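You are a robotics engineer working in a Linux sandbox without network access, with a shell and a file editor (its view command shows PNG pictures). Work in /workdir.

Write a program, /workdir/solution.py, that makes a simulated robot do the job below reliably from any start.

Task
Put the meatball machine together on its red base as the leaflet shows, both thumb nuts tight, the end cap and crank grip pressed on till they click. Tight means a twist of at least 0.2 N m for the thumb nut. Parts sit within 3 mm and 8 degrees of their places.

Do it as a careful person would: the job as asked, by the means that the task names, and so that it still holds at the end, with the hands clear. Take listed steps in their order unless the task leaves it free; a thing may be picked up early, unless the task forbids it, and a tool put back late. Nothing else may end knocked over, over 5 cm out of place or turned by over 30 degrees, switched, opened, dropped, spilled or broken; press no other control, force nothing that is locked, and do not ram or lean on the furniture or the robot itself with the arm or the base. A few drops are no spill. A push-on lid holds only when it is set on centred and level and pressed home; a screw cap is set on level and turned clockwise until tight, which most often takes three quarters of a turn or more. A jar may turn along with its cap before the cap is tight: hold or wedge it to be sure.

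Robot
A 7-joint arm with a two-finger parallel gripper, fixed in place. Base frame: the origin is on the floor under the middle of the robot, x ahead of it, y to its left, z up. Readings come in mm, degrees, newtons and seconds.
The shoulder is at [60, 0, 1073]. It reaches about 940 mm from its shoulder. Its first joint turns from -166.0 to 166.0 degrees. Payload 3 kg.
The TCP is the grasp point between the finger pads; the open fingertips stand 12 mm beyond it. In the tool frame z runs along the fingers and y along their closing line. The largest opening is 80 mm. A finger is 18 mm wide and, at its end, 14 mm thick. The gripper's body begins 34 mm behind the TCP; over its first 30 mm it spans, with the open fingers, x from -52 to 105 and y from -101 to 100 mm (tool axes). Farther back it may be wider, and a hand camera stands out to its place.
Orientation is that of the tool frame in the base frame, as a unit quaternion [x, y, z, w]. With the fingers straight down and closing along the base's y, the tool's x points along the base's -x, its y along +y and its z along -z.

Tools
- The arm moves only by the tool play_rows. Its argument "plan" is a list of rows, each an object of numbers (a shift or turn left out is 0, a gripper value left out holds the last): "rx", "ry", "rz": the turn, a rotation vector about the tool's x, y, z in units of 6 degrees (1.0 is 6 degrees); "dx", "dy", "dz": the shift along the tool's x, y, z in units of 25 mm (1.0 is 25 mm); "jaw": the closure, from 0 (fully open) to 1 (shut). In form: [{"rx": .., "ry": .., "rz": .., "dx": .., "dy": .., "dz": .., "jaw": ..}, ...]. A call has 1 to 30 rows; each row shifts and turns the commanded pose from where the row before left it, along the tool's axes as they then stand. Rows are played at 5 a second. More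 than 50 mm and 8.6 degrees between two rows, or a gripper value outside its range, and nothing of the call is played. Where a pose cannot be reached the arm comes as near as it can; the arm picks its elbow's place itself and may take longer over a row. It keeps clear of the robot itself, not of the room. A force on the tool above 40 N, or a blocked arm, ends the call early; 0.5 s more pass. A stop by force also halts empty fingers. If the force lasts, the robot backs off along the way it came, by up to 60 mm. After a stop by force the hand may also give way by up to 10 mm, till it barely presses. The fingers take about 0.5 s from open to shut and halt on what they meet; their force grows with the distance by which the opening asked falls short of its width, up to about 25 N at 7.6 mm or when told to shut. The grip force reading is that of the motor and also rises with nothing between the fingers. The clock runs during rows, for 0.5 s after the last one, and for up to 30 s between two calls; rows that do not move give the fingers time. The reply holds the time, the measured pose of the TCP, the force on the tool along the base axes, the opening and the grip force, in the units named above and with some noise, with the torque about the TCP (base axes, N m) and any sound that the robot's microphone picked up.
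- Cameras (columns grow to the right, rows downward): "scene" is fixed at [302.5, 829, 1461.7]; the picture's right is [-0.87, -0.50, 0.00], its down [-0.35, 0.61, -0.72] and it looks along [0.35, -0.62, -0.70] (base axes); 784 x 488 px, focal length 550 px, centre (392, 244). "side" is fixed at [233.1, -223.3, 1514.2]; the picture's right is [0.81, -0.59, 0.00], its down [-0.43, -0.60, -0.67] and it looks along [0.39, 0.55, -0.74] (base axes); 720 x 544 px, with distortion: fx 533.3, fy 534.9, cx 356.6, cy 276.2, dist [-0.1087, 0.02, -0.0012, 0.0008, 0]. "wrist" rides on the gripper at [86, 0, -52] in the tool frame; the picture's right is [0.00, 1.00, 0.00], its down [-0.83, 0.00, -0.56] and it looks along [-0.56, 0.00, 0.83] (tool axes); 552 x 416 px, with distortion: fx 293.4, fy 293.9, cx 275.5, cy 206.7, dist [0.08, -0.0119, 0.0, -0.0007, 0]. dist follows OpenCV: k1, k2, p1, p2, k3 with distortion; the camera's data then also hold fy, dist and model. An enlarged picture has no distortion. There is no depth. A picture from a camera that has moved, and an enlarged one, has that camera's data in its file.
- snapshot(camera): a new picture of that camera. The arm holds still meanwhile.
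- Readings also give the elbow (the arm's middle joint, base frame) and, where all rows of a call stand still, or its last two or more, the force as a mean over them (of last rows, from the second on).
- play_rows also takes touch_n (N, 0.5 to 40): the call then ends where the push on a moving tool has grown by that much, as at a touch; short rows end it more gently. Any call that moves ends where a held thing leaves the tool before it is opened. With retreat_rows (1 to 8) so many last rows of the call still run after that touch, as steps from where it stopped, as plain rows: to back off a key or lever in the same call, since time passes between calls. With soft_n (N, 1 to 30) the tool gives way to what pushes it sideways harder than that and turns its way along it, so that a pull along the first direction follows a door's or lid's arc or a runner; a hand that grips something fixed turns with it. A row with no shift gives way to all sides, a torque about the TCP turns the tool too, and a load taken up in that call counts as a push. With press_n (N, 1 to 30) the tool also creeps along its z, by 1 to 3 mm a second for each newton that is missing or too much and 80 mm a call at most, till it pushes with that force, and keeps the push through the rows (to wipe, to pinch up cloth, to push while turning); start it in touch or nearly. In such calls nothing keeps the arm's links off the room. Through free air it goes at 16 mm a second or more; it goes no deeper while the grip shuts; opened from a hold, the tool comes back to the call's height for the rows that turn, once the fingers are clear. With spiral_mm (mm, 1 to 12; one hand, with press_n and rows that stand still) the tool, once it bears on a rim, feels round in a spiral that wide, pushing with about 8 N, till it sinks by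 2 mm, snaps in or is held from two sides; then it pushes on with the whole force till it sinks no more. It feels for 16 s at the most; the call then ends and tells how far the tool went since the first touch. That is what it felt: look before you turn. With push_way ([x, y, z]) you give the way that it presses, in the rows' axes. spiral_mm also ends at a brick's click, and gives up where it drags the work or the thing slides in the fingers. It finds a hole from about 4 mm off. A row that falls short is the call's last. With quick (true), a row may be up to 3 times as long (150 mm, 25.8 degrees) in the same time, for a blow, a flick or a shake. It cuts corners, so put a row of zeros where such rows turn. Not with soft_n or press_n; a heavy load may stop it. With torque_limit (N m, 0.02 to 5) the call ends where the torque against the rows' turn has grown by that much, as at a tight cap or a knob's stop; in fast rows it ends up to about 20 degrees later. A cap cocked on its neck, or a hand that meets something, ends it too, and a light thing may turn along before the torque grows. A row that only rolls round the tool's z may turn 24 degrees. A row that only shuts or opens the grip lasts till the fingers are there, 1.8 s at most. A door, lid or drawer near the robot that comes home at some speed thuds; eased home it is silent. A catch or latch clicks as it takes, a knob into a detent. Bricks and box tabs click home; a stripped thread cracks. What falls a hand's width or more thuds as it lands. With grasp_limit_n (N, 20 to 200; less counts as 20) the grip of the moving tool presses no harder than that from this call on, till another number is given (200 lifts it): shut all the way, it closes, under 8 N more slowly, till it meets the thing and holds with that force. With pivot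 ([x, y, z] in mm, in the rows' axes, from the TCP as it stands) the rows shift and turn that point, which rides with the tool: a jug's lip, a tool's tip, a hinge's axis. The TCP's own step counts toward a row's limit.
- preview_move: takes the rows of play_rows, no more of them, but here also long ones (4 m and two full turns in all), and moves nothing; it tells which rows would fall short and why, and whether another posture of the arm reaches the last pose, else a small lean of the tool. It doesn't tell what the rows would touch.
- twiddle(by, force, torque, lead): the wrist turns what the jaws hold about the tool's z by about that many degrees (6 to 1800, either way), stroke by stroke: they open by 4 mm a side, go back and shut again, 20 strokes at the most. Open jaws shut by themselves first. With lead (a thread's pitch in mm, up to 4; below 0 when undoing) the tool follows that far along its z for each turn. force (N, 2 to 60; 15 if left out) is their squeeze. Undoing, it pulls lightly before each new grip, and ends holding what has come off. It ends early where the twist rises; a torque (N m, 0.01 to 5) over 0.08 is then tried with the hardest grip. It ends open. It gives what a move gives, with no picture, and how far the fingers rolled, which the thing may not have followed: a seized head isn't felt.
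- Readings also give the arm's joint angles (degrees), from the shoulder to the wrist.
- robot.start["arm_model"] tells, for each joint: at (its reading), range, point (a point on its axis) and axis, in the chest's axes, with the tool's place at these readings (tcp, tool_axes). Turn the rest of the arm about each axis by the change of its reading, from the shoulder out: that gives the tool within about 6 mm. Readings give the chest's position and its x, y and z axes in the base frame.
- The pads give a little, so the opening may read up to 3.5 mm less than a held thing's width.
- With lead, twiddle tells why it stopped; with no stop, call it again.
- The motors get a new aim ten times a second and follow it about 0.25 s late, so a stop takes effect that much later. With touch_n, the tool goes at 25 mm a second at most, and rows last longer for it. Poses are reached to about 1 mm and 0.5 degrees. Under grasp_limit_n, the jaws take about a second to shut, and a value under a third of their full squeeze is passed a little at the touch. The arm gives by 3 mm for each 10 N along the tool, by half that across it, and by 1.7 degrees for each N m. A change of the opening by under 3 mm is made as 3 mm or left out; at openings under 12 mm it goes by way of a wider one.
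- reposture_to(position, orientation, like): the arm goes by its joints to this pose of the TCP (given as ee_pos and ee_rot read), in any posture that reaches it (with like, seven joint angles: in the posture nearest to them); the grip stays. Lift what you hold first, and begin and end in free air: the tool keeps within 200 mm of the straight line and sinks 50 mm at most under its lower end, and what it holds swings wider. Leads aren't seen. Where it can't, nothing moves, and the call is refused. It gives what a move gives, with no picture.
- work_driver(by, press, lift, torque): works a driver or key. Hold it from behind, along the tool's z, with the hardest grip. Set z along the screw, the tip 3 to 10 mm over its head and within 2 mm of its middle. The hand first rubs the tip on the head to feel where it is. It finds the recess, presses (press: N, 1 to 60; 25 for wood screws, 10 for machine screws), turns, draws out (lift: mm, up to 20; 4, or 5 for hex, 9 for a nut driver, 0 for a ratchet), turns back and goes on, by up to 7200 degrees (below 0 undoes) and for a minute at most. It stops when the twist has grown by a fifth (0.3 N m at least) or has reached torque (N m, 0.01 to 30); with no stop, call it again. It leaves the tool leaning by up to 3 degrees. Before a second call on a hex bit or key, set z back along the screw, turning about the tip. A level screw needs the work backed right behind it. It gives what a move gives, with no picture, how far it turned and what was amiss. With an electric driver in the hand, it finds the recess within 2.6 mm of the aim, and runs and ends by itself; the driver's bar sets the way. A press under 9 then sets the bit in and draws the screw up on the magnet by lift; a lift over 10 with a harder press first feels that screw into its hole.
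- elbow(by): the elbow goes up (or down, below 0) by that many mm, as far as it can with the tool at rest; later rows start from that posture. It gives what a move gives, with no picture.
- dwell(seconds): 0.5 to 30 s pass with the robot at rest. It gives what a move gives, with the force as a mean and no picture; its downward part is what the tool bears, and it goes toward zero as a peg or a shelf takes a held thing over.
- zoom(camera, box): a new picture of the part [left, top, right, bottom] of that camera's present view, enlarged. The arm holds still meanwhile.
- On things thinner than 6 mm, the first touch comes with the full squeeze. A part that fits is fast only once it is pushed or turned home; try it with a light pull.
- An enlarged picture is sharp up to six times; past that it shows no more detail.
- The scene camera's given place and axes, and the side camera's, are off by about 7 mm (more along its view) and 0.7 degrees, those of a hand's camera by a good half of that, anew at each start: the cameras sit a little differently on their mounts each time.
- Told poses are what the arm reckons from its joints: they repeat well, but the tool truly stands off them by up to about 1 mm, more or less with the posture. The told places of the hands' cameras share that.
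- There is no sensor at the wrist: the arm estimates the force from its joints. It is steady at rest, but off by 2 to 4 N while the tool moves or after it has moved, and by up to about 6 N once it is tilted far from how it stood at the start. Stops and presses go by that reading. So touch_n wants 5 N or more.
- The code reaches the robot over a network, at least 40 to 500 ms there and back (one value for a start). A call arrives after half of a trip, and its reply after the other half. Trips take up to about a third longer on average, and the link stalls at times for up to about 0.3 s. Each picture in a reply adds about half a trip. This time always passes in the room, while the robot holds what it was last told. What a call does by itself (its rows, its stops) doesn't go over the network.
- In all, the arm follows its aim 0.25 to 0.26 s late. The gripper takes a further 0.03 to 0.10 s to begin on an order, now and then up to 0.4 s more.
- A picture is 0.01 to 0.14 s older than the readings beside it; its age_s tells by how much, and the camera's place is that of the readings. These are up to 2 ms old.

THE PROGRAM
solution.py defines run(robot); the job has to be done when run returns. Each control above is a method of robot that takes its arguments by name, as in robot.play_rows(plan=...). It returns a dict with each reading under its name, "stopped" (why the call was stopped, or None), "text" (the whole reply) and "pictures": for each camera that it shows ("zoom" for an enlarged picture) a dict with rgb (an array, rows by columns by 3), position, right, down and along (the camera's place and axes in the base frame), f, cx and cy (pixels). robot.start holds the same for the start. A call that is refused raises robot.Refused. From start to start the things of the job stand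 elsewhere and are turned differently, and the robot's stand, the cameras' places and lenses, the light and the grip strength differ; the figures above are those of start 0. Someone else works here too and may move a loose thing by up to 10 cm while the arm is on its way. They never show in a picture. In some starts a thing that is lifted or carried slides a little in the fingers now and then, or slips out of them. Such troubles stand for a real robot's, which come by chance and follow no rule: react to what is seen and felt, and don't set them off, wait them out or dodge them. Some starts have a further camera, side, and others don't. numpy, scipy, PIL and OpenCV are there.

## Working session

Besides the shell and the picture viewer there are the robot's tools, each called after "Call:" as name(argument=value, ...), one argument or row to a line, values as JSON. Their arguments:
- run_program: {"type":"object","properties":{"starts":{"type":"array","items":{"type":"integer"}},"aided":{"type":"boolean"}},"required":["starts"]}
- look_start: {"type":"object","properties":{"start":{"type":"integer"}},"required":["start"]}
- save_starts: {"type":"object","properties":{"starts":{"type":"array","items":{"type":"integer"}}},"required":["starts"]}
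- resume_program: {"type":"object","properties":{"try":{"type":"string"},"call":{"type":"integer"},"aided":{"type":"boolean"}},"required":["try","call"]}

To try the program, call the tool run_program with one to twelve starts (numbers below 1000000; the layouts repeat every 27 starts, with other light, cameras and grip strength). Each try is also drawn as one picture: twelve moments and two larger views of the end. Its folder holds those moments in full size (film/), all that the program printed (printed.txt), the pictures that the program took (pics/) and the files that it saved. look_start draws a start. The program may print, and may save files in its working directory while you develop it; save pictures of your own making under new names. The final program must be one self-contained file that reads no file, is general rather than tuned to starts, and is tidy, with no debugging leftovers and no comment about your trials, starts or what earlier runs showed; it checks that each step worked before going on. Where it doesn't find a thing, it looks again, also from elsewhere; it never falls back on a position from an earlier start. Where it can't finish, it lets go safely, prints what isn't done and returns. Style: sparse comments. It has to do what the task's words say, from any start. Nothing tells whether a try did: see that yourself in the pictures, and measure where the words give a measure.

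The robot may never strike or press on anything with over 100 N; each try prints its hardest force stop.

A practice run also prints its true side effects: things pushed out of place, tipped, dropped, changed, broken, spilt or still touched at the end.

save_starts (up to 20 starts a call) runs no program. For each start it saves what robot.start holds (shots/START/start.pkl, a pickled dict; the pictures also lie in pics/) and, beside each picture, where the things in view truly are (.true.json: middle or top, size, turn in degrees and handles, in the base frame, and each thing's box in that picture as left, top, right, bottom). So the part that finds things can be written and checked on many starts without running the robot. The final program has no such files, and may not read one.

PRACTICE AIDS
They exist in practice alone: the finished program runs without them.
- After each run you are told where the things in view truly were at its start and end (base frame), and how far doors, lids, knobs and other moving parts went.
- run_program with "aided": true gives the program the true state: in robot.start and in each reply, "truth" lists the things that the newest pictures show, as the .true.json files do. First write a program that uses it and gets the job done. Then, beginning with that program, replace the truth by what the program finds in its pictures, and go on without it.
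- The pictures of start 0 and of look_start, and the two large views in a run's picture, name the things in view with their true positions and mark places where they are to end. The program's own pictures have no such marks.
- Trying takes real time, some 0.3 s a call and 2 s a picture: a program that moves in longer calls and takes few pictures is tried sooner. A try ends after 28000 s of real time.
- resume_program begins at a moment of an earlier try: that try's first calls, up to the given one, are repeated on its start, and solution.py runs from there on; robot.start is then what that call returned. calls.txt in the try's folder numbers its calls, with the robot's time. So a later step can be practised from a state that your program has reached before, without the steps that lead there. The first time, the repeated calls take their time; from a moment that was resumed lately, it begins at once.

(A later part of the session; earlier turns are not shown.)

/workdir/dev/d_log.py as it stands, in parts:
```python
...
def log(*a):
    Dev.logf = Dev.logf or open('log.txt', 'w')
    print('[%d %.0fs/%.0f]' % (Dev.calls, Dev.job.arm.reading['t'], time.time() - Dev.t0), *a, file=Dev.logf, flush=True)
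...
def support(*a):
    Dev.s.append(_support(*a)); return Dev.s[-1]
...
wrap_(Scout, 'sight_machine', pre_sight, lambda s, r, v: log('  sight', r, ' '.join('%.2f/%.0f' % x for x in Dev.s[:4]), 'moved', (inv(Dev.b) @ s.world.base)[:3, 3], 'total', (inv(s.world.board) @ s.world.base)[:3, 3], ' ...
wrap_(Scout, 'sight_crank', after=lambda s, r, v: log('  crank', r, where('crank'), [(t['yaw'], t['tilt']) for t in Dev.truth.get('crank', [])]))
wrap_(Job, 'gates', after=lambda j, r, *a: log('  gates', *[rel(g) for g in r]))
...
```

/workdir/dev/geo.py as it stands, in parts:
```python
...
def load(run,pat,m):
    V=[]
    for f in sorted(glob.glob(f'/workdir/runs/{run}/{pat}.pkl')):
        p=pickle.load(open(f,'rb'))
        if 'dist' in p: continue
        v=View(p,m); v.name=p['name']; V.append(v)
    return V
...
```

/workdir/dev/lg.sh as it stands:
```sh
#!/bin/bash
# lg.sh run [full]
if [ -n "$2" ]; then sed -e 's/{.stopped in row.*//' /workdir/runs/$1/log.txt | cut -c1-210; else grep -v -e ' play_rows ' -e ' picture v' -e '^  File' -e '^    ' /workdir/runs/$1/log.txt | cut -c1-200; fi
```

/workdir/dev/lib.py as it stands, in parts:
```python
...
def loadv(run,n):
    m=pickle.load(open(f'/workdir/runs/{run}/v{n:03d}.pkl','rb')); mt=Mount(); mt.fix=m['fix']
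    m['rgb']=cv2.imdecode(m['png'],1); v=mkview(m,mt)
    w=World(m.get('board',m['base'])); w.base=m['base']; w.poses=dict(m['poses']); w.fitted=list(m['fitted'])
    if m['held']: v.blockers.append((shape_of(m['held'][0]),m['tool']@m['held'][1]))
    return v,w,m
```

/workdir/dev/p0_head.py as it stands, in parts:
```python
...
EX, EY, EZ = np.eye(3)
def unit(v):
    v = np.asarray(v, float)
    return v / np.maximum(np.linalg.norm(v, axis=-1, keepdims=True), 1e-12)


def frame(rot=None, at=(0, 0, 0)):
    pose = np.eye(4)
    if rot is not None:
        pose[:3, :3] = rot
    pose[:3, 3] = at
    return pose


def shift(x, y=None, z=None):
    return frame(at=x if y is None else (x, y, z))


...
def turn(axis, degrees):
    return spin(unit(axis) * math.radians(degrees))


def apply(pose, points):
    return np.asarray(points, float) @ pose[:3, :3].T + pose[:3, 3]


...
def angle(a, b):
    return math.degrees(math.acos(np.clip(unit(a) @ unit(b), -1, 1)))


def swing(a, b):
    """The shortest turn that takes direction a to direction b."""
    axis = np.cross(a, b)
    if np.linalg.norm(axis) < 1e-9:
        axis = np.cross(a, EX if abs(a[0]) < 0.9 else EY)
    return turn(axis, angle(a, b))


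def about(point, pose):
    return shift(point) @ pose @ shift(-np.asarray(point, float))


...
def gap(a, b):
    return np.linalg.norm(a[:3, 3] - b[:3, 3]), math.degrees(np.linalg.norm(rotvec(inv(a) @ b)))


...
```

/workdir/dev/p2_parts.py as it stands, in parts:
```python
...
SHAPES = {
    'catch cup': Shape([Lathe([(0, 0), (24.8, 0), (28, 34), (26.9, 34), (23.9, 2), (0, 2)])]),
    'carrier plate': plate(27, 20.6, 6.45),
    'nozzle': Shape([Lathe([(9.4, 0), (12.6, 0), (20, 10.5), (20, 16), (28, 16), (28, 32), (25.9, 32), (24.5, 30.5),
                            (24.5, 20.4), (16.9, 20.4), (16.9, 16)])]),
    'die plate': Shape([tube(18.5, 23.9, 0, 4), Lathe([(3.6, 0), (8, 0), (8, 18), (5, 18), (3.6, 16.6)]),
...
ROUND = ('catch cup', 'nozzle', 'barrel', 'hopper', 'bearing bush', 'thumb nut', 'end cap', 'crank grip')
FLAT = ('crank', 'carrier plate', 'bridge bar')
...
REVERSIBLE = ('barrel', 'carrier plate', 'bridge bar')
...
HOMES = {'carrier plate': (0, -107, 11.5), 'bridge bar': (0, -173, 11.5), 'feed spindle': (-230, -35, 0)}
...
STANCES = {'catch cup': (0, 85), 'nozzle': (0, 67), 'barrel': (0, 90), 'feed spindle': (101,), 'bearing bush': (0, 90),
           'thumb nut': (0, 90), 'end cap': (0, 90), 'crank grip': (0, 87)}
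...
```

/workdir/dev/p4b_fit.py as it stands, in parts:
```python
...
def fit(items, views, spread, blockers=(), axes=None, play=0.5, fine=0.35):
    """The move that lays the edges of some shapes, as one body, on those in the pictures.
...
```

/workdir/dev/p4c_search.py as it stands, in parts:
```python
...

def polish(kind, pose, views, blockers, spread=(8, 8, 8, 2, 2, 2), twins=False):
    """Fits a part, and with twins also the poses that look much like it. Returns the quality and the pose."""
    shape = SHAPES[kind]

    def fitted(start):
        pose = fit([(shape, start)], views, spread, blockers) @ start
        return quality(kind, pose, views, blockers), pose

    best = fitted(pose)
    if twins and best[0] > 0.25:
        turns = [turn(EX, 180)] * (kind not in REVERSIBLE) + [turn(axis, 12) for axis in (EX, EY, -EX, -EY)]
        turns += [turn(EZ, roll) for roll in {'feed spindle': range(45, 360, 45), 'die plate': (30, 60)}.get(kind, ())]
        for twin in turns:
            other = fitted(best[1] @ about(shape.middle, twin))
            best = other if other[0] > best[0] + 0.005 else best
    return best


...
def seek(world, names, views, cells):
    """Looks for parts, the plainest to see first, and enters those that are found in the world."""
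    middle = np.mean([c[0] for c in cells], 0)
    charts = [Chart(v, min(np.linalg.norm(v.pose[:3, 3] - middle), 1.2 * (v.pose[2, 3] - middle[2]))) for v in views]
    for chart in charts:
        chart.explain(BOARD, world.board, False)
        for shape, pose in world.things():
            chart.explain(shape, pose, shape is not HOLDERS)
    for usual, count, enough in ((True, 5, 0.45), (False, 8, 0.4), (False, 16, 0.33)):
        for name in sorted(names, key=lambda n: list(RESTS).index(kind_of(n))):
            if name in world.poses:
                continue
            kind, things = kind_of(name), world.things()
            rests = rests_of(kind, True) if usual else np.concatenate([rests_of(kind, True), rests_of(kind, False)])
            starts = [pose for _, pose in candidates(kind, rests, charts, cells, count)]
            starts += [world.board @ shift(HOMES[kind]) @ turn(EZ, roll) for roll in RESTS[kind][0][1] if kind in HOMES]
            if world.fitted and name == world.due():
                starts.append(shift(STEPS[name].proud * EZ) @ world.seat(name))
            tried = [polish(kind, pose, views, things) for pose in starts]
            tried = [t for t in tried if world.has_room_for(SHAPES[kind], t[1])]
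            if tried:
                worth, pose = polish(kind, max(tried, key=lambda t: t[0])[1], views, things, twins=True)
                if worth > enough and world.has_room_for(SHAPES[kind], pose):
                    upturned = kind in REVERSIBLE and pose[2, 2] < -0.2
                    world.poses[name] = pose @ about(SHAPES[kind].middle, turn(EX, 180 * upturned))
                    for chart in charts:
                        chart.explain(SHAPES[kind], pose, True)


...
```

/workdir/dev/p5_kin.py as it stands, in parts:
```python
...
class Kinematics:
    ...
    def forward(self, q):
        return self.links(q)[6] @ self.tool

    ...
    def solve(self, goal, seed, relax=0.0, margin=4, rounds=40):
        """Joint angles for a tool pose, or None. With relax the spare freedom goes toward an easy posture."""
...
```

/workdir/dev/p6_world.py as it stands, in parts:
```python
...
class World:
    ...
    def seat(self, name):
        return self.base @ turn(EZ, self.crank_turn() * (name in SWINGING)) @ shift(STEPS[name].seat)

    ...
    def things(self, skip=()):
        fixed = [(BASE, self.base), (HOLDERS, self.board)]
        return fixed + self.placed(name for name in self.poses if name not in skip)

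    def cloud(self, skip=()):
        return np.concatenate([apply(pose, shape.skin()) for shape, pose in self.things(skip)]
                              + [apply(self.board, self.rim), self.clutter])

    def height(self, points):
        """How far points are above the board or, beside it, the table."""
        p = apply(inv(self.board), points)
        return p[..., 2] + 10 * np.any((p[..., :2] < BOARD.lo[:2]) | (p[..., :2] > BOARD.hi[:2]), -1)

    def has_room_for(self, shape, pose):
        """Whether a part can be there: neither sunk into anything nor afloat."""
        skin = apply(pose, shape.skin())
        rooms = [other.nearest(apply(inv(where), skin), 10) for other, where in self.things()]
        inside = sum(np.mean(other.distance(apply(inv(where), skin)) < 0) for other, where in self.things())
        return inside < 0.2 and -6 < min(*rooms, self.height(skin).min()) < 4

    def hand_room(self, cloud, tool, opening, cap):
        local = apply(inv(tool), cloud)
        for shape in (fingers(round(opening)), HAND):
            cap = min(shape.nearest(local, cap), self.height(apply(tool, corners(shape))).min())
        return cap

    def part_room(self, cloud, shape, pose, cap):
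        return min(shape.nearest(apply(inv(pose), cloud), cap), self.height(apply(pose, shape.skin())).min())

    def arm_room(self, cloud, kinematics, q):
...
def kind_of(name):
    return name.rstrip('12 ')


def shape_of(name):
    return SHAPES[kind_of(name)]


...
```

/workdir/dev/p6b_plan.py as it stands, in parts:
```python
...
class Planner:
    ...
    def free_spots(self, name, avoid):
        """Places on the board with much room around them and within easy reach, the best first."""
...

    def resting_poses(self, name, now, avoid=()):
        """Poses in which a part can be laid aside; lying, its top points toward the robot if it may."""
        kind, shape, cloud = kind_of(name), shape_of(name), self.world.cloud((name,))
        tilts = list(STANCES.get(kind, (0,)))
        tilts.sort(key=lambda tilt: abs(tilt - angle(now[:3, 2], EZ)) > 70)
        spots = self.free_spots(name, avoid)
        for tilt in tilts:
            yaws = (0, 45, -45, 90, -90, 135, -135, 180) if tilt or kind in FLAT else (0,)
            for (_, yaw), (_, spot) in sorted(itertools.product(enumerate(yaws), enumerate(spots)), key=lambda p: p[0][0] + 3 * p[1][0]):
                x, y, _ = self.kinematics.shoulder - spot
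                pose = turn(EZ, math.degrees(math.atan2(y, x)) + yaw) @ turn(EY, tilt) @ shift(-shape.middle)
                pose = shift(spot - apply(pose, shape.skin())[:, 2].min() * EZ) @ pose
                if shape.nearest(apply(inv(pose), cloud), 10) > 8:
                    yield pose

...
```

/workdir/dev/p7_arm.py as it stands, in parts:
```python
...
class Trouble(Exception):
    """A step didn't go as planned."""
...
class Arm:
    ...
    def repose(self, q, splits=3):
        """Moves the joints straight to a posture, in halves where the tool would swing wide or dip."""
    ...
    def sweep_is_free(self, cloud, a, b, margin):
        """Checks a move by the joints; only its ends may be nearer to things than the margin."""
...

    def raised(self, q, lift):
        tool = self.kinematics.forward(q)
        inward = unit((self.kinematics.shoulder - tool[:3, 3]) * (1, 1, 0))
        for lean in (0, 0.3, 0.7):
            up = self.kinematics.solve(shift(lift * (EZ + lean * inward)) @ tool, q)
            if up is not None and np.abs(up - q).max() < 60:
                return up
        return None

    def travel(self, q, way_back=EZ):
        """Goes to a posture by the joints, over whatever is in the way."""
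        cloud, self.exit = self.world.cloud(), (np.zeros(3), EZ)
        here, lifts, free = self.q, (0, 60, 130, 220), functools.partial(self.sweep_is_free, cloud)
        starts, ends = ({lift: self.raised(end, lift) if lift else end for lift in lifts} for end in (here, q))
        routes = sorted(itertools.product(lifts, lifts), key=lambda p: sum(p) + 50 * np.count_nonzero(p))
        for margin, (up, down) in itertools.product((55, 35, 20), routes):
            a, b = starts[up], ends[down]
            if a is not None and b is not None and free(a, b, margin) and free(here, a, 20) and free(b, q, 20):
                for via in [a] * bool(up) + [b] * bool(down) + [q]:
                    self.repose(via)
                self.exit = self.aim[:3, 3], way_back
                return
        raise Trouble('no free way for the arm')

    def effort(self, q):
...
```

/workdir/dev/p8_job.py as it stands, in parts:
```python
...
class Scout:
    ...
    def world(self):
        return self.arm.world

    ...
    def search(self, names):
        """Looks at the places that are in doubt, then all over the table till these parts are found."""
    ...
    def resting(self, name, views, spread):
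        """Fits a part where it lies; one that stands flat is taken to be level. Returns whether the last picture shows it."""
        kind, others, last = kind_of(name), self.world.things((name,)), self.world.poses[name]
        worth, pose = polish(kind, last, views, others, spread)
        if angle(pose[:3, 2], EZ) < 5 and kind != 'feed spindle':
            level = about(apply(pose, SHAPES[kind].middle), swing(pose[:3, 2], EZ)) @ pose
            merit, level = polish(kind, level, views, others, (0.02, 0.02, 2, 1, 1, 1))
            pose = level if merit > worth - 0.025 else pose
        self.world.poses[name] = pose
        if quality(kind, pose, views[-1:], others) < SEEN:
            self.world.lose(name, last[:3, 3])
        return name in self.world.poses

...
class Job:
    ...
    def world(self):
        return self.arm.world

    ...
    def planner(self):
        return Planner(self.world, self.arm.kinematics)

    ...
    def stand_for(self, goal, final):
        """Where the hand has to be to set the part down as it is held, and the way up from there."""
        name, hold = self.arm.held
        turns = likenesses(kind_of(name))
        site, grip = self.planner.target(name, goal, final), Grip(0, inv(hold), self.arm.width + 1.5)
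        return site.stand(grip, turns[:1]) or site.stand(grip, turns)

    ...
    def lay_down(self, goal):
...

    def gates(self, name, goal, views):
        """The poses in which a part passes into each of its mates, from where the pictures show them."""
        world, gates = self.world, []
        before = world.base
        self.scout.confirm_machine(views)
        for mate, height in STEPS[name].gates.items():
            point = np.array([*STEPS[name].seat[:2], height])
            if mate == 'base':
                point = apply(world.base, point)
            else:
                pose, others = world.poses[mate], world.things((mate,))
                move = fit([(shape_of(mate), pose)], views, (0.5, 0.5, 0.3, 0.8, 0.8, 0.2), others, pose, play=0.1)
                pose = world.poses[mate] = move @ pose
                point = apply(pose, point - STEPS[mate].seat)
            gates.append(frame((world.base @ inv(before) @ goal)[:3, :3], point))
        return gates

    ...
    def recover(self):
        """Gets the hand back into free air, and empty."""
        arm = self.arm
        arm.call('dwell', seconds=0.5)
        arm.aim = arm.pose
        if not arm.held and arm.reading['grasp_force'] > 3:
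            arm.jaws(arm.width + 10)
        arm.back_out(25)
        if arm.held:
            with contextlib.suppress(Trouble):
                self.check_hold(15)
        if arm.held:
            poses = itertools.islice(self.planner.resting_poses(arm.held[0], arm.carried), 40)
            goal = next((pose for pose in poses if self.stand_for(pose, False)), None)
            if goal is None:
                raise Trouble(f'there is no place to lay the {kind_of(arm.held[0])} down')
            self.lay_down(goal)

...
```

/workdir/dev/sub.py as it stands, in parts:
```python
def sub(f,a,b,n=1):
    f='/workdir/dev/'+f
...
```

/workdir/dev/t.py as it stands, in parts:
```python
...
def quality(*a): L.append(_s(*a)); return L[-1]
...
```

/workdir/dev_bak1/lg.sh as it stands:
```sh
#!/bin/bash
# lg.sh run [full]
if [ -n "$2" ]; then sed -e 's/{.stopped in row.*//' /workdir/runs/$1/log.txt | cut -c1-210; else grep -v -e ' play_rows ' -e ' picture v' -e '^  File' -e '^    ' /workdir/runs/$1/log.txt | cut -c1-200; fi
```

View /tmp/m.png

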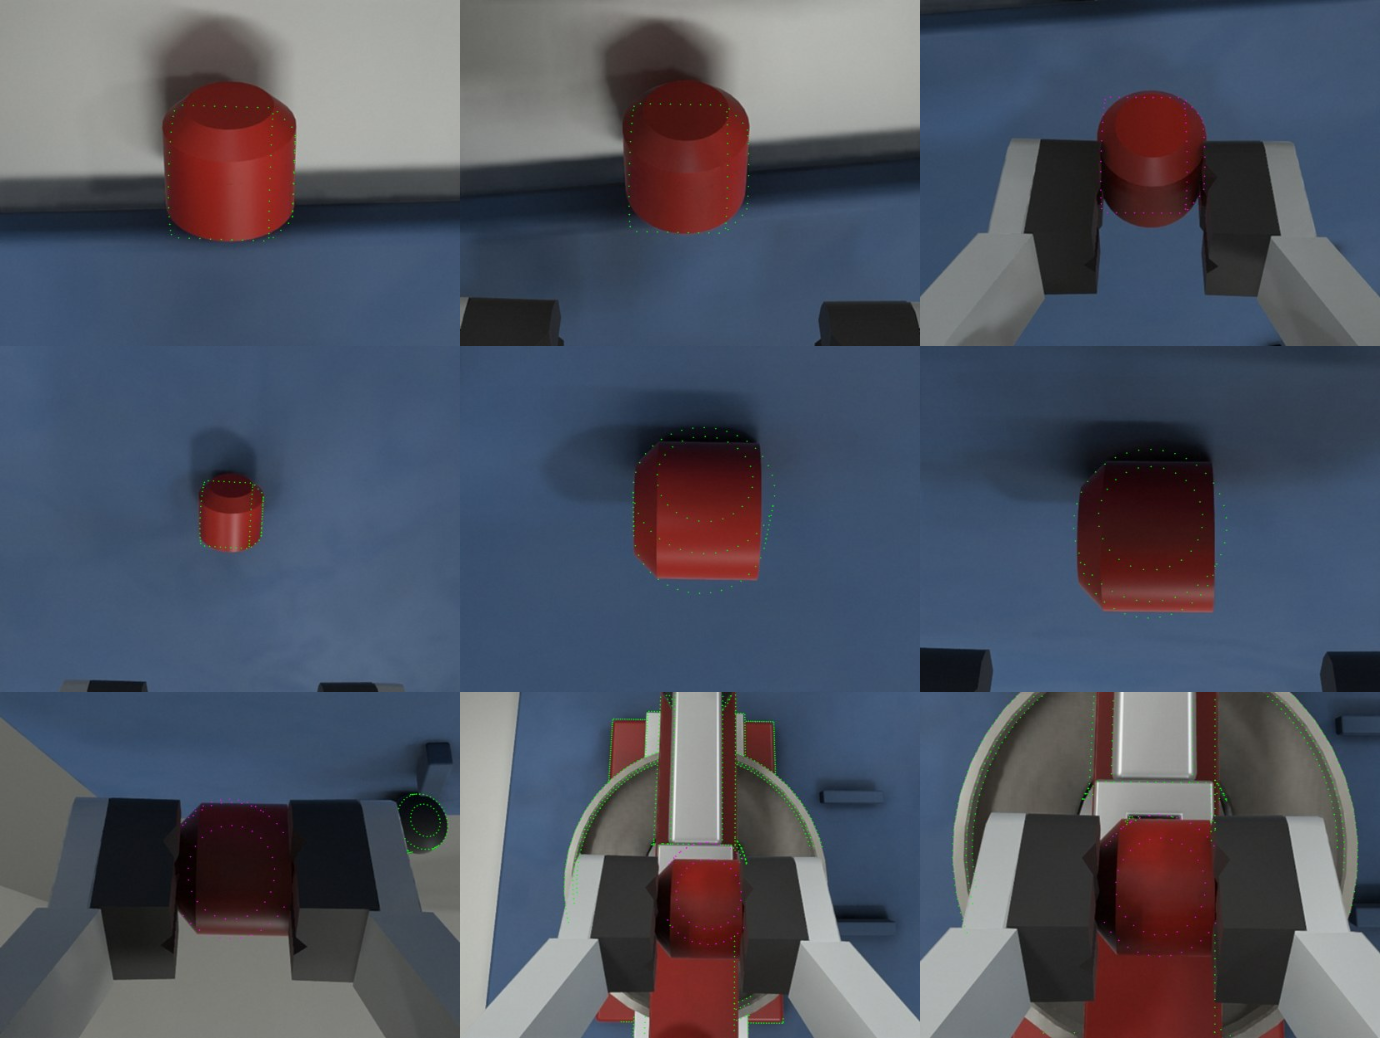

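```bash
cd /workdir/dev; cat > t_or.py <<'EOF'
from lib import *
def sphere(n):
    k=np.arange(n)+.5; z=1-2*k/n; a=k*2.399963
    return np.c_[np.sqrt(1-z*z)*np.cos(a),np.sqrt(1-z*z)*np.sin(a),z]
for n in (110,111,114,115,116):
    v,w,m=loadv('019_start27',n); name='end cap'; kind=name; T=w.poses[name]; others=w.things((name,))
    t0=time.time(); R=[]
    mid=apply(T,SHAPES[kind].middle)
    for d in sphere(30):
        s=shift(mid)@swing(EZ,d)@shift(-SHAPES[kind].middle)
        p=fit([(SHAPES[kind],s)],[v],(15,15,15,2,2,2),others)@s
        R.append((support([(SHAPES[kind],p)],[v],others,.5)[0],quality(kind,p,[v],others),p))
    R.sort(key=lambda r:-r[0])
    print(n,'now %.2f'%quality(kind,T,[v],others),'%.1fs'%(time.time()-t0))
    for a,b,p in R[:5]: print('   %.2f %.2f'%(a,b),(inv(w.base)@p)[:3,2],apply(p,SHAPES[kind].middle)-m['truth']['end cap'][0]['centre'])
EOF
python3 t_or.py
```

```text
110 now 0.51 0.7s
   0.80 0.80 [ 0.06 -1.    0.06] [1.32 0.17 0.39]
   0.50 0.60 [0.09 0.36 0.93] [ 2.56 -0.06  2.56]
   0.48 0.58 [ 0.09 -0.89  0.45] [1.26 0.1  1.09]
   0.47 0.55 [-0.08 -0.36 -0.93] [0.91 0.05 1.08]
   0.45 0.54 [-0.11  0.91 -0.39] [2.71 0.03 2.24]
111 now 0.39 0.6s
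   0.77 0.77 [ 0.06 -1.    0.07] [ 1.38  0.42 -0.14]
   0.50 0.58 [ 0.05 -0.01  1.  ] [2.53 0.44 1.47]
   0.43 0.52 [0.18 0.38 0.91] [ 2.32 -0.01  1.77]
   0.41 0.49 [ 0.24 -0.29  0.93] [1.56 0.05 1.76]
   0.39 0.50 [-0.05  0.96  0.28] [2.38 0.25 1.53]
114 now 0.53 0.6s
   0.76 0.82 [ 0.99 -0.11 -0.01] [ 1.47  0.5  -0.34]
   0.76 0.82 [ 0.99 -0.12 -0.02] [ 1.5   0.48 -0.29]
   0.45 0.55 [-0.3   0.1   0.95] [1.82 0.81 2.51]
   0.41 0.55 [-0.11 -0.04 -0.99] [ 1.52 -0.21  0.91]
   0.41 0.54 [-0.92  0.1  -0.39] [1.64 1.4  1.53]
115 now 0.47 0.6s
   0.84 0.85 [ 1.   -0.07 -0.03] [0.38 0.66 0.35]
   0.83 0.83 [ 0.99 -0.14  0.01] [0.78 0.16 0.04]
   0.54 0.57 [-1.    0.06  0.02] [-0.12  0.74 -1.57]
   0.50 0.54 [0.05 0.47 0.88] [0.73 1.19 1.16]
   0.43 0.50 [-0.04 -0.41 -0.91] [-0.56  1.26 -1.19]
116 now 0.40 0.6s
   0.84 0.83 [ 1.   -0.08 -0.01] [ 0.48  0.87 -0.05]
   0.81 0.79 [ 0.99 -0.13  0.  ] [ 0.94  0.51 -0.23]
   0.54 0.56 [0.05 0.39 0.92] [ 0.24  1.28 -0.94]
   0.43 0.49 [-0.97 -0.23  0.1 ] [ 1.35  2.91 -0.22]
   0.43 0.53 [-0.12  0.28  0.95] [1.2  0.83 0.18]
```

```bash
cd /workdir/dev; cat > t_tr.py <<'EOF'
from lib import *
S=pickle.load(open('/workdir/runs/019_start36/state0237.pkl','rb'))
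v,w,m=loadv('019_start36',59); w.clutter=S['clutter']
class R: start=S['start']
arm=Arm(R); arm.world=w; arm.held=m['held']; arm.reading={**S['start'],'joint angles':m['q'],'width':m['width'],'ee_pos':m['tool'][:3,3],'ee_rot':Rotation.from_matrix(m['tool'][:3,:3]).as_quat()}
K=arm.kinematics; cloud=w.cloud()
print(m['q'], K.forward(m['q'])[:3,3]-m['tool'][:3,3])
job=Job.__new__(Job); job.arm=arm
st=job.stand_for(w.seat('bridge bar'),True); print(st.posture, st.cost)
def rooms(q):
    t=K.forward(q)
    return np.array([w.hand_room(cloud,t,arm.width,60),w.arm_room(cloud,K,q),w.part_room(cloud,shape_of('bridge bar'),t@arm.held[1],60)])
print(rooms(arm.q),rooms(st.posture))
for l in (60,130,220):
    a=arm.raised(arm.q,l); b=arm.raised(st.posture,l)
    print(l,a,b)
    if a is not None: print(arm.sweep_is_free(cloud,arm.q,a,20),[rooms(arm.q+(a-arm.q)*s).min().round(1) for s in np.linspace(0,1,8)],rooms(a))
    if b is not None: print(arm.sweep_is_free(cloud,b,st.posture,20),[rooms(b+(st.posture-b)*s).min().round(1) for s in np.linspace(0,1,8)],rooms(b))
pl=Planner(w,K); P=list(pl.resting_poses('bridge bar',arm.carried)); print(len(P), [apply(inv(w.board),s) for s in pl.free_spots('bridge bar',())])
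print(inv(arm.held[1]))
EOF
python3 t_tr.py; dev/lg.sh 2>/dev/null; cd ..; dev/lg.sh 019_start36 f | grep -v -e '^  File' -e '^    ' -e 'crank True' | sed -n '/ADVANCE bridge bar/,$p' | head -30
```

```text
[ 41.4  14.7  -1.8 140.7 -30.1  48.8 -25.3] [-0.01  0.05 -0.23]
[ 13.31   4.73   2.13 128.2   41.05  46.43  76.75] 0.33156764897716295
[27.66 30.   48.25] [18.61 30.   13.6 ]
60 [ 41.31   5.83  -0.86 141.25 -27.02  56.44 -29.52] [ 13.08  -0.32   1.45 125.48  37.01  52.99  82.33]
True [np.float64(27.7), np.float64(25.7), np.float64(24.2), np.float64(23.2), np.float64(22.5), np.float64(22.2), np.float64(23.0), np.float64(25.0)] [25. 30. 60.]
True [np.float64(30.0), np.float64(30.0), np.float64(30.0), np.float64(30.0), np.float64(30.0), np.float64(30.0), np.float64(22.2), np.float64(13.6)] [60. 30. 60.]
130 [ 41.1   -2.87   0.26 139.61 -24.19  66.05 -33.98] [ 13.03  -4.39   0.56 120.2   33.49  61.12  87.96]
False [np.float64(27.7), np.float64(22.7), np.float64(19.4), np.float64(19.8), np.float64(27.6), np.float64(30.0), np.float64(30.0), np.float64(30.0)] [60. 30. 60.]
True [np.float64(30.0), np.float64(30.0), np.float64(30.0), np.float64(30.0), np.float64(30.0), np.float64(30.0), np.float64(30.0), np.float64(13.6)] [60. 30. 60.]
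220 [ 41.46 -10.86   0.86 134.13 -21.96  78.68 -38.9 ] [ 12.54  -6.66   0.01 110.22  30.63  72.02  94.15]
False [np.float64(27.7), np.float64(17.4), np.float64(17.1), np.float64(30.0), np.float64(30.0), np.float64(30.0), np.float64(30.0), np.float64(30.0)] [60. 30. 60.]
True [np.float64(30.0), np.float64(30.0), np.float64(30.0), np.float64(30.0), np.float64(30.0), np.float64(30.0), np.float64(30.0), np.float64(13.6)] [60. 30. 60.]
6 [array([310.,  70.,   0.]), array([-130., -110.,    0.]), array([-190.,   70.,    0.]), array([-270.,   70.,    0.])]
[[-0.87  0.   -0.5   7.09]
 [ 0.    1.    0.    0.17]
 [ 0.5   0.   -0.87 13.45]
 [ 0.    0.    0.    1.  ]]
[237 445s/720] ADVANCE bridge bar grip force 0.1
[237 445s/722]   TAKE bridge bar final cost 2.6 w 28.0 open 42 tau 30 (-0.2 -173.2 11.0 | 0.0 0.1 yaw -180) q [ 46.  15.  -2. 135. -25.  55. -27.]
[238 450s/726]     play_rows 1 {} (13.1 43.8 265.3 | -37.7 11.4 yaw 164) F [-1.   2.1 -2.9] Tz -0.4 w 42.1  
[239 451s/728]     reposture_to 0 {} (13.6 44.3 325.7 | -37.7 11.3 yaw 164) F [-1.5 -1.8 -0.3] Tz -0.31 w 42.1  {'dq': np.float64(0.2), 'q': array([ 12.,   0.,   1., 124.,  51.,  45.,  86.])}
[240 455s/731]     reposture_to 0 {} (-49.6 -173.3 227.5 | 29.9 -0.0 yaw 0) F [-3.1 -0.7 -1.5] Tz 0.11 w 42.1  {'dq': np.float64(18.3), 'q': array([ 28.,  -0.,  18., 132., -21.,  72., -34.])}
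[241 456s/732]     reposture_to 0 {} (-49.6 -172.8 98.0 | 29.8 -0.3 yaw -0) F [-2.6 -0.1 -3.6] Tz 0.06 w 42.1  {'dq': np.float64(1.9), 'q': array([ 44.,  15.,   0., 135., -26.,  55., -26.])}
[242 456s/733]     picture v057 f 369
[242 456s/733]   resting 73 73 73 (-0.2 -173.3 11.3 | 0.1 -0.1 yaw 180) err [-0.8 -0.4 -0.4] tilt 0
[243 460s/736]     play_rows 12 {'touch_n': 8} (-21.4 -173.1 49.0 | 29.8 0.2 yaw -0) F [-1.9  1.8 -0.7] Tz 0.13 w 42.1  
[244 460s/737]     picture v058 f 317
[244 460s/737]   resting 74 75 72 (-0.2 -173.2 11.2 | 0.1 -0.1 yaw 180) err [-0.9 -0.2 -0.6] tilt 0
[245 462s/738]     play_rows 1 {'touch_n': 8} (-19.0 -172.6 45.6 | 29.8 0.2 yaw -0) F [-2.3  2.8 -0.9] Tz 0.23 w 42.1  
[246 465s/741]     play_rows 9 {'touch_n': 8} (-6.9 -173.0 24.0 | 29.8 0.1 yaw -0) F [-3.4  0.6 -1.3] Tz 0.16 w 42.1  
[247 466s/745]     play_rows 1 {} (-7.0 -173.0 24.2 | 29.8 0.3 yaw -0) F [-3.7  0.5 -1.2] Tz 0.19 w 27.7  
[248 469s/754]     play_rows 11 {'touch_n': 15} (-6.9 -172.7 73.9 | 29.8 0.2 yaw -0) F [-3.2  0.7 -5.4] Tz 0.0 w 27.7  
[248 469s/754]   grasped w 27.7 force 24.7
[249 469s/754]     picture v059 f 311
[249 469s/754]   hold q 71 71 moved [-0.2 -0.2  0.7] rot [ 0.1  0.2 -0. ] (0.1 -172.5 60.4 | 0.1 -0.4 yaw 180) err [-0.6 -0.5 -1.3] tilt 0
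[249 469s/756]   TROUBLE in bring no free way for the arm
[249 469s/756]   TROUBLE in advance no free way for the arm
[249 469s/756] RECOVER
[250 472s/759]     dwell 0 {'seconds': 0.5} (-7.0 -172.7 73.8 | 29.8 0.2 yaw -0) F [-3.1  0.5 -5.4] Tz -0.02 w 27.7  
[251 472s/760]     picture v060 f 305
[251 472s/760]   hold q 72 72 moved [ 0.  -0.   0.1] rot [-0.   0.2  0. ] (0.1 -172.5 60.2 | -0.1 -0.3 yaw 180) err [-0.6 -0.5 -0.5] tilt 0
[251 472s/760]   TROUBLE in recover there is no place to lay the bridge bar down
[251 472s/760] RECOVER
[252 474s/762]     dwell 0 {'seconds': 0.5} (-7.0 -172.7 73.8 | 29.8 0.2 yaw -0) F [-3.1  0.4 -5.5] Tz 0.0 w 27.7  
[253 474s/763]     picture v061 f 305
[253 474s/763]   hold q 71 71 moved [ 0. -0.  0.] rot [-0. -0. -0.] (0.1 -172.5 60.2 | -0.1 -0.3 yaw 180) err [-0.6 -0.5 -0.5] tilt 0
[253 474s/764]   TROUBLE in recover there is no place to lay the bridge bar down
```

```bash
cd /workdir/dev; cat sub.py; cat > e1.py <<'EOF'
from sub import sub
sub('p7_arm.py', '''    def raised(self, q, lift):
        tool = self.kinematics.forward(q)
        inward = unit((self.kinematics.shoulder - tool[:3, 3]) * (1, 1, 0))
        for lean in (0, 0.3, 0.7):
            up = self.kinematics.solve(shift(lift * (EZ + lean * inward)) @ tool, q)
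            if up is not None and np.abs(up - q).max() < 60:
                return up
        return None

    def travel(self, q, way_back=EZ):
        """Goes to a posture by the joints, over whatever is in the way."""
        cloud, self.exit = self.world.cloud(), (np.zeros(3), EZ)
        here, lifts, free = self.q, (0, 60, 130, 220), functools.partial(self.sweep_is_free, cloud)
        starts, ends = ({lift: self.raised(end, lift) if lift else end for lift in lifts} for end in (here, q))
        routes = sorted(itertools.product(lifts, lifts), key=lambda p: sum(p) + 50 * np.count_nonzero(p))
        for margin, (up, down) in itertools.product((55, 35, 20), routes):
            a, b = starts[up], ends[down]
            if a is not None and b is not None and free(a, b, margin) and free(here, a, 20) and free(b, q, 20):
                for via in [a] * bool(up) + [b] * bool(down) + [q]:
                    self.repose(via)
                self.exit = self.aim[:3, 3], way_back
                return
        raise Trouble('no free way for the arm')
''', '''    def raised(self, q, lift, aside=0):
        tool = self.kinematics.forward(q)
        inward = unit((self.kinematics.shoulder - tool[:3, 3]) * (1, 1, 0))
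        for lean in (0, 0.3, 0.7):
            up = self.kinematics.solve(shift(lift * (EZ + lean * inward + aside)) @ tool, q)
            if up is not None and np.abs(up - q).max() < 60:
                return up
        return None

    def escapes(self, cloud, q, margin):
        """Postures above q that are freely reached from it, by their height."""
        tool, found = self.kinematics.forward(q), {0: q}
        away = unit((tool[:3, 3] - self.world.base[:3, 3]) * (1, 1, 0))
        for lift in (60, 130, 220, 320):
            ups = (self.raised(q, lift, aside) for aside in (0, -tool[:3, 2] * (1, 1, 0), 0.4 * away))
            found[lift] = next((up for up in ups if up is not None and self.sweep_is_free(cloud, q, up, margin)), None)
        return {lift: up for lift, up in found.items() if up is not None}

    def route(self, q):
        """Postures by which the arm gets to q over whatever is in the way, as far from it as can be."""
        cloud = self.world.cloud()
        if self.sweep_is_free(cloud, self.q, q, 55):
            return [q]
        for margins in ((55, 35, 20), (20, 12), (6,)):
            starts, ends = (self.escapes(cloud, end, margins[-1]) for end in (self.q, q))
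            lifts = sorted(itertools.product(starts, ends), key=lambda pair: sum(pair) + 50 * np.count_nonzero(pair))
            for margin, (up, down) in itertools.product(margins, lifts):
                if self.sweep_is_free(cloud, starts[up], ends[down], margin):
                    return [starts[up]] * bool(up) + [ends[down]] * bool(down) + [q]
        raise Trouble('no free way for the arm')

    def travel(self, q, way_back=EZ):
        self.exit = np.zeros(3), EZ
        for via in self.route(q):
            self.repose(via)
        self.exit = self.aim[:3, 3], way_back
''')
sub('p4c_search.py', '''def polish(kind, pose, views, blockers, spread=(8, 8, 8, 2, 2, 2), twins=False):
    """Fits a part, and with twins also the poses that look much like it. Returns the quality and the pose."""
    shape = SHAPES[kind]

    def fitted(start):
        pose = fit([(shape, start)], views, spread, blockers) @ start
        return quality(kind, pose, views, blockers), pose

    best = fitted(pose)
    if twins and best[0] > 0.25:
        turns = [turn(EX, 180)] * (kind not in REVERSIBLE) + [turn(axis, 12) for axis in (EX, EY, -EX, -EY)]
        turns += [turn(EZ, roll) for roll in {'feed spindle': range(45, 360, 45), 'die plate': (30, 60)}.get(kind, ())]
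        for twin in turns:
            other = fitted(best[1] @ about(shape.middle, twin))
            best = other if other[0] > best[0] + 0.005 else best
    return best
''', '''def polish(kind, start, views, blockers, spread=(8, 8, 8, 2, 2, 2)):
    """Fits a part. Returns the quality and the pose."""
    pose = fit([(SHAPES[kind], start)], views, spread, blockers) @ start
    return quality(kind, pose, views, blockers), pose


def twins(kind):
    """Turns after which a part looks much the same from afar."""
    turns = [turn(EX, 180)] * (kind not in REVERSIBLE) + [turn(axis, 12) for axis in (EX, EY, -EX, -EY)]
    if kind in ROUND and SHAPES[kind].reach < 22:
        turns += [turn(EZ, 137.5 * k) @ turn(EY, math.degrees(math.acos(1 - k / 20))) for k in range(1, 40)]
    return turns + [turn(EZ, roll) for roll in {'feed spindle': range(45, 360, 45), 'die plate': (30, 60)}.get(kind, ())]


def best_twin(kind, best, views, blockers, lead):
    """The best of a fit and the fits of its twins, which have to beat it by a lead."""
    first, middle = best, SHAPES[kind].middle
    for twin in twins(kind) * (best[0] > 0.2):
        other = polish(kind, first[1] @ about(middle, twin), views, blockers, (12, 12, 12, 2, 2, 2))
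        best = other if other[0] > max(best[0], first[0] + lead) else best
    return best if best is first else best_twin(kind, best, views, blockers, 0.02)


def levelled(kind, best, views, blockers):
    """A part that stands nearly level is taken to be level, unless the pictures speak against it."""
    worth, pose = best
    if angle(pose[:3, 2], EZ) > 10 or kind == 'feed spindle':
        return best
    level = about(apply(pose, SHAPES[kind].middle), swing(pose[:3, 2], EZ)) @ pose
    level = polish(kind, level, views, blockers, (0.02, 0.02, 2, 1.5, 1.5, 1.5))
    return level if level[0] > worth - 0.025 else best
''')
sub('p4c_search.py', '''                worth, pose = polish(kind, max(tried, key=lambda t: t[0])[1], views, things, twins=True)
''', '''                best = polish(kind, max(tried, key=lambda t: t[0])[1], views, things)
                worth, pose = levelled(kind, best_twin(kind, best, views, things, 0.005), views, things)
''')
sub('p8_job.py', '''        """Fits a part where it lies; one that stands flat is taken to be level. Returns whether the last picture shows it."""
        kind, others, last = kind_of(name), self.world.things((name,)), self.world.poses[name]
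        worth, pose = polish(kind, last, views, others, spread)
        if angle(pose[:3, 2], EZ) < 5 and kind != 'feed spindle':
            level = about(apply(pose, SHAPES[kind].middle), swing(pose[:3, 2], EZ)) @ pose
            merit, level = polish(kind, level, views, others, (0.02, 0.02, 2, 1, 1, 1))
            pose = level if merit > worth - 0.025 else pose
        self.world.poses[name] = pose
''', '''        """Fits a part where it lies. Returns whether the last picture shows it."""
        kind, others, last = kind_of(name), self.world.things((name,)), self.world.poses[name]
        best = polish(kind, last, views, others, spread)
        if len(views) == 1:
            best = best_twin(kind, best, views, others, 0.04)
        pose = self.world.poses[name] = levelled(kind, best, views, others)[1]
''')
EOF
python3 e1.py; python3 t_tr.py | head -3; cat >> t_tr.py <<'EOF'
t0=time.time(); print(arm.route(st.posture), time.time()-t0)
EOF
python3 t_tr.py | tail -3; python3 -c "
from lib import *
print({k:round(s.reach,1) for k,s in SHAPES.items()})"; ls; cat t_seek.py 2>/dev/null | head -40
```

```text
def sub(f,a,b,n=1):
    f='/workdir/dev/'+f
    s=open(f).read(); assert s.count(a)>=1,(f,a); assert n==0 or s.count(a)==1,('many',f,a); open(f,'w').write(s.replace(a,b))
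[ 41.4  14.7  -1.8 140.7 -30.1  48.8 -25.3] [-0.01  0.05 -0.23]
[ 13.31   4.73   2.13 128.2   41.05  46.43  76.75] 0.33156764897716295
[27.66 30.   48.25] [18.61 30.   13.6 ]
 [ 0.5   0.   -0.87 13.45]
 [ 0.    0.    0.    1.  ]]
[array([ 43.94,   4.17,   3.27, 130.47, -21.46,  69.62, -30.61]), array([ 13.03,  -4.39,   0.56, 120.2 ,  33.49,  61.12,  87.96]), array([ 13.31,   4.73,   2.13, 128.2 ,  41.05,  46.43,  76.75])] 0.5800690650939941
{'catch cup': np.float64(43.1), 'carrier plate': np.float64(84.5), 'nozzle': np.float64(42.7), 'die plate': np.float64(35.0), 'barrel': np.float64(42.6), 'feed spindle': np.float64(66.1), 'hopper': np.float64(68.3), 'bridge bar': np.float64(81.3), 'bearing bush': np.float64(20.8), 'thumb nut': np.float64(18.8), 'crank': np.float64(46.8), 'end cap': np.float64(15.0), 'crank grip': np.float64(26.5)}
d_exp.py
d_leaf.py
d_log.py
d_survey.py
e1.py
geo.py
lg.sh
lib.py
mk.sh
mont.py
ortho.py
p0_head.py
p1_solids.py
p2_parts.py
p3_view.py
p4a_base.py
p4b_fit.py
p4c_search.py
p5_kin.py
p6_world.py
p6b_plan.py
p7_arm.py
p8_job.py
shapes0.py
sub.py
t.py
t_cal.py
t_det.py
t_or.py
t_plan.py
t_tr.py
t_true.py
xlib.py
```

```bash
cd /workdir/dev; cat t_det.py; cat > t_or.py <<'EOF'
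from lib import *
import re
for run in sys.argv[1:]:
    L=open(f'/workdir/runs/{run}/log.txt').read().split('\n'); name=None; first=False
    for i,l in enumerate(L):
        if m:=re.search(r'TAKE (.*?) (final|aside)',l): name=m[1]; first=True
        if 'brought' in l: first=True
        if '  resting' in l and first:
            first=False; n=int(re.search(r'v(\d+)',L[i-1])[1]); v,w,m=loadv(run,n)
            if name not in w.poses: continue
            kind=kind_of(name); others=w.things((name,)); t0=time.time()
            b=polish(kind,w.poses[name],[v],others,(5,5,5,3,3,2)); b2=best_twin(kind,b,[v],others,.04); b3=levelled(kind,b2,[v],others)
            print(n,name,'%.2f %.2f %.2f'%(b[0],b2[0],b3[0]),'SWITCH %.0f'%gap(b[1],b2[1])[1] if b2 is not b else '','%.1fs'%(time.time()-t0),'tilt %.0f'%angle(b3[1][:3,2],EZ),[t['tilt'] for t in m['truth'].get(kind,[])])
EOF
python3 t_or.py 019_start27 019_start36
```

```text
from lib import *
NAMES=['catch cup','nozzle','die plate','barrel','feed spindle','hopper','bearing bush','thumb nut 1','thumb nut 2','crank','end cap','crank grip']
for s in map(int,sys.argv[1:]):
    t0=time.time()
    V,P=calibrated(s); V=V[:6]; b=P[0]; TT=pickle.load(open(f'/tmp/true{s}.pkl','rb'))
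    w=World(b); w.poses={'carrier plate':P[1],'bridge bar':P[2]}
    seek(w,NAMES,V,cells_over(b,(-450,-270),(450,210))+cells_over(b,(-235,-40),(-230,-35),size=10))
    o=''
    for n in NAMES:
        if n not in w.poses: o+=f' [{n} MISSING]'; continue
        T=w.poses[n]; sh=shape_of(n)
        e,a=min((np.linalg.norm(apply(T,sh.middle)-apply(U,sh.middle)),angle(T[:3,2],U[:3,2])) for k,U in TT if k==kind_of(n))
        o+=' %.2f'%quality(kind_of(n),T,V,w.things([n]))
        if e>1.5 or a>4: o+=f'[{n} {e:.1f} {a:.0f}]'
    print(s,o,'%.0fs'%(time.time()-t0),flush=True)
    pickle.dump(w.poses,open(f'/tmp/found{s}.pkl','wb'))Traceback (most recent call last):
  File "/workdir/dev/t_or.py", line 12, in <module>
    b=polish(kind,w.poses[name],[v],others,(5,5,5,3,3,2)); b2=best_twin(kind,b,[v],others,.04); b3=levelled(kind,b2,[v],others)
                                                              ~~~~~~~~~^^^^^^^^^^^^^^^^^^^^^^^
  File "/workdir/dev/p4c_search.py", line 52, in best_twin
    for twin in twins(kind) * (best[0] > 0.2):
                ~~~~~~~~~~~~^~~~~~~~~~~~~~~~~
TypeError: can't multiply sequence by non-int of type 'numpy.bool'
```

```bash
cd /workdir/dev; sed -i 's/for twin in twins(kind) \* (best\[0\] > 0.2):/for twin in twins(kind) if best[0] > 0.2 else ():/' p4c_search.py; export OMP_NUM_THREADS=1 OPENBLAS_NUM_THREADS=1; (python3 t_or.py 019_start27 019_start36 > /tmp/or.txt 2>&1; python3 t_det.py 0 1 2 3 4 > /tmp/d1.txt 2>&1) & python3 t_det.py 5 6 7 8 9 > /tmp/d2.txt 2>&1; wait; cat /tmp/or.txt /tmp/d1.txt /tmp/d2.txt; ls /tmp/cal*.pkl
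```

```text
11 catch cup 0.72 0.72 0.72  0.2s tilt 0 [0]
17 carrier plate 0.76 0.76 0.75  0.3s tilt 0 [0]
25 nozzle 0.77 0.77 0.77  0.3s tilt 0 [0]
31 die plate 0.78 0.78 0.78  0.5s tilt 13 [13]
35 die plate 0.72 0.72 0.72  0.5s tilt 0 [0]
36 die plate 0.72 0.72 0.72  0.4s tilt 0 [0]
42 barrel 0.76 0.76 0.75  0.3s tilt 0 [0]
48 feed spindle 0.70 0.70 0.70  0.5s tilt 102 [102]
52 feed spindle 0.65 0.65 0.65  0.5s tilt 102 [102]
53 feed spindle 0.73 0.73 0.73  0.5s tilt 103 [102]
59 hopper 0.73 0.73 0.73  0.3s tilt 0 [0]
65 bridge bar 0.73 0.73 0.73  0.2s tilt 0 [0]
71 bearing bush 0.86 0.86 0.86  1.6s tilt 0 [0]
78 thumb nut 1 0.76 0.76 0.75  1.3s tilt 0 [0, 0]
82 thumb nut 1 0.74 0.74 0.73  1.2s tilt 0 [0, 0]
83 thumb nut 1 0.75 0.75 0.75  1.3s tilt 0 [0, 0]
91 thumb nut 2 0.78 0.78 0.77  1.3s tilt 0 [0, 0]
103 crank 0.79 0.79 0.78  0.2s tilt 0 [0]
110 end cap 0.52 0.81 0.81 SWITCH 122 2.1s tilt 87 [86]
114 end cap 0.53 0.81 0.81 SWITCH 120 1.8s tilt 91 [90]
115 end cap 0.47 0.85 0.85 SWITCH 95 3.0s tilt 92 [90]
11 catch cup 0.73 0.73 0.73  0.2s tilt 23 [23]
21 carrier plate 0.49 0.54 0.76 SWITCH 2 0.5s tilt 0 [0]
27 nozzle 0.77 0.77 0.77  0.3s tilt 0 [0]
33 die plate 0.79 0.79 0.79  0.4s tilt 0 [0]
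39 barrel 0.70 0.70 0.70  0.2s tilt 0 [0]
45 feed spindle 0.69 0.69 0.69  0.5s tilt 1 [0]
51 hopper 0.74 0.74 0.74  0.2s tilt 0 [0]
57 bridge bar 0.74 0.74 0.74  0.1s tilt 0 [0]
0  0.46 0.58 0.52 0.53 0.50 0.59 0.62 0.62 0.59 0.52[crank 1.8 0] 0.48 0.51 54s
1  0.57 0.66 0.59 0.59 0.49 0.67 0.60 0.63 0.63 0.54[crank 1.9 1] 0.75 0.66 47s
2  0.52 0.57 0.58 0.57 0.57 0.64 0.66 0.63 0.62 0.52[crank 1.8 2] 0.72 0.63 51s
3  0.50 0.57 0.61 0.57 0.59 0.64 0.58 0.62 0.61 0.52[crank 1.6 1] 0.74 0.59 50s
4  0.48 0.59 0.56 0.52 0.53 0.62 0.55 0.61 0.60 0.55[crank 1.9 0] 0.62 0.56 50s
5  0.46 0.55 0.51 0.52 0.47 0.61 0.48 0.55 0.52 0.52[crank 1.5 1] 0.62 0.52 53s
6  0.53 0.61 0.60 0.57 0.47 0.65 0.58 0.65 0.62 0.56[crank 1.8 1] 0.69 0.64 47s
7  0.47 0.58 0.59 0.58 0.50 0.62 0.60 0.59 0.59 0.53[crank 1.8 1] 0.63 0.58 48s
8  0.52 0.55 0.60 0.58 0.55 0.63 0.53 0.61 0.59 0.55[crank 2.0 0] 0.69 0.59 76s
9  0.55 0.61 0.62 0.58 0.63 0.65 0.58 0.62 0.59 0.56[crank 2.0 1] 0.73 0.57 52s
/tmp/cal0.pkl
/tmp/cal1.pkl
/tmp/cal10.pkl
/tmp/cal11.pkl
/tmp/cal12.pkl
/tmp/cal13.pkl
/tmp/cal2.pkl
/tmp/cal3.pkl
/tmp/cal4.pkl
/tmp/cal5.pkl
/tmp/cal6.pkl
/tmp/cal7.pkl
/tmp/cal8.pkl
/tmp/cal9.pkl
```

```bash
cd /workdir/dev; cat > e2.py <<'EOF'
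from sub import sub
sub('p8_job.py', '''        if arm.held:
            poses = itertools.islice(self.planner.resting_poses(arm.held[0], arm.carried), 40)
            goal = next((pose for pose in poses if self.stand_for(pose, False)), None)
            if goal is None:
                raise Trouble(f'there is no place to lay the {kind_of(arm.held[0])} down')
            self.lay_down(goal)
''', '''        if arm.held:
            self.set_aside()
''')
sub('p8_job.py', '''    def gates(self, name, goal, views):''', '''    def set_aside(self):
        """Lays the held part down: if the fingers are in the way from a little height, and at worst just as it is held."""
        name, now = self.arm.held[0], self.arm.carried
        for as_held, height in ((False, 0), (False, 5), (True, 0), (True, 8), (True, 20)):
            for pose in itertools.islice(self.planner.resting_poses(name, now, as_held=as_held), 40):
                if self.stand_for(shift(height * EZ) @ pose, False):
                    self.lay_down(shift(height * EZ) @ pose)
                    return
        raise Trouble(f'there is no place to lay the {kind_of(name)} down')

    def gates(self, name, goal, views):''')
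sub('p6b_plan.py', '''    def resting_poses(self, name, now, avoid=()):
        """Poses in which a part can be laid aside; lying, its top points toward the robot if it may."""
        kind, shape, cloud = kind_of(name), shape_of(name), self.world.cloud((name,))
        tilts = list(STANCES.get(kind, (0,)))
        tilts.sort(key=lambda tilt: abs(tilt - angle(now[:3, 2], EZ)) > 70)
        spots = self.free_spots(name, avoid)
        for tilt in tilts:
            yaws = (0, 45, -45, 90, -90, 135, -135, 180) if tilt or kind in FLAT else (0,)
            for (_, yaw), (_, spot) in sorted(itertools.product(enumerate(yaws), enumerate(spots)), key=lambda p: p[0][0] + 3 * p[1][0]):
                x, y, _ = self.kinematics.shoulder - spot
                pose = turn(EZ, math.degrees(math.atan2(y, x)) + yaw) @ turn(EY, tilt) @ shift(-shape.middle)
''', '''    def resting_poses(self, name, now, avoid=(), as_held=False):
        """Poses in which a part can be laid aside; lying, its top points toward the robot if it may."""
        kind, shape, cloud = kind_of(name), shape_of(name), self.world.cloud((name,))
        if kind in HOMES and kind in FLAT and self.world.has_room_for(shape, self.world.board @ shift(HOMES[kind])):
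            yield self.world.board @ shift(HOMES[kind])
        tilts = sorted(STANCES.get(kind, (0,)), key=lambda tilt: abs(tilt - angle(now[:3, 2], EZ)) > 70)
        spots = self.free_spots(name, avoid)
        for stance in [frame(now[:3, :3])] if as_held else [turn(EY, tilt) for tilt in tilts]:
            yaws = (0, 45, -45, 90, -90, 135, -135, 180) if stance[2, 2] < 1 or kind in FLAT else (0,)
            for (_, yaw), (_, spot) in sorted(itertools.product(enumerate(yaws), enumerate(spots)), key=lambda p: p[0][0] + 3 * p[1][0]):
                x, y, _ = self.kinematics.shoulder - spot
                pose = turn(EZ, math.degrees(math.atan2(y, x)) + yaw) @ stance @ shift(-shape.middle)
''')
sub('d_log.py', "after=lambda s, r, v: log('  crank', r,", "after=lambda s, r, v: 'crank' in s.world.fitted and log('  crank', r,")
EOF
python3 e2.py; export OMP_NUM_THREADS=1 OPENBLAS_NUM_THREADS=1; (python3 t_det.py 10 11; python3 t_plan.py 1) & (python3 t_det.py 12 13; python3 t_plan.py 7); wait
```

```text
12  0.51 0.60 0.60 0.59 0.53 0.64 0.55 0.64 0.62 0.53 0.70 0.60 53s
10  0.51 0.62 0.60 0.53 0.59 0.64 0.56 0.61 0.59 0.56[crank 1.9 1] 0.71 0.59 60s
11  0.52 0.61 0.58 0.57 0.52 0.66 0.59 0.62 0.60 0.52[crank 2.0 1] 0.70 0.51 49s
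13  0.45 0.55 0.49 0.54 0.49 0.59 0.48 0.56 0.56 0.50 0.63 0.45 96s
1:{'feed spindle': inf}(7s) cup 0.8/t0 plat 2.3/t0 nozz 3.6/t10 plat 4.2/t0 barr 0.6/t0 [feed spindle NONE] hopp 4.4/t40 bar 2.4/t30 bush 1.2/t0 1 1.4/t0 2 1.4/t0 cran 2.5/t0 cap 1.5/t0 grip 5.1/t40
7:{'crank': inf}(6s) EARLY ASIDE-cran 9.4/t0w7.8 cup 0.7/t0 plat 2.3/t0 nozz 1.6/t0 plat 4.1/t0 barr 0.6/t0 ASIDE-spin 11.7/t118w47 spin 6.9/t70 hopp 4.5/t40 bar 2.5/t30 bush 1.2/t0 1 1.4/t0 2 1.4/t0 cran 2.3/t0 cap 1.5/t0 grip 3.8/t40
```

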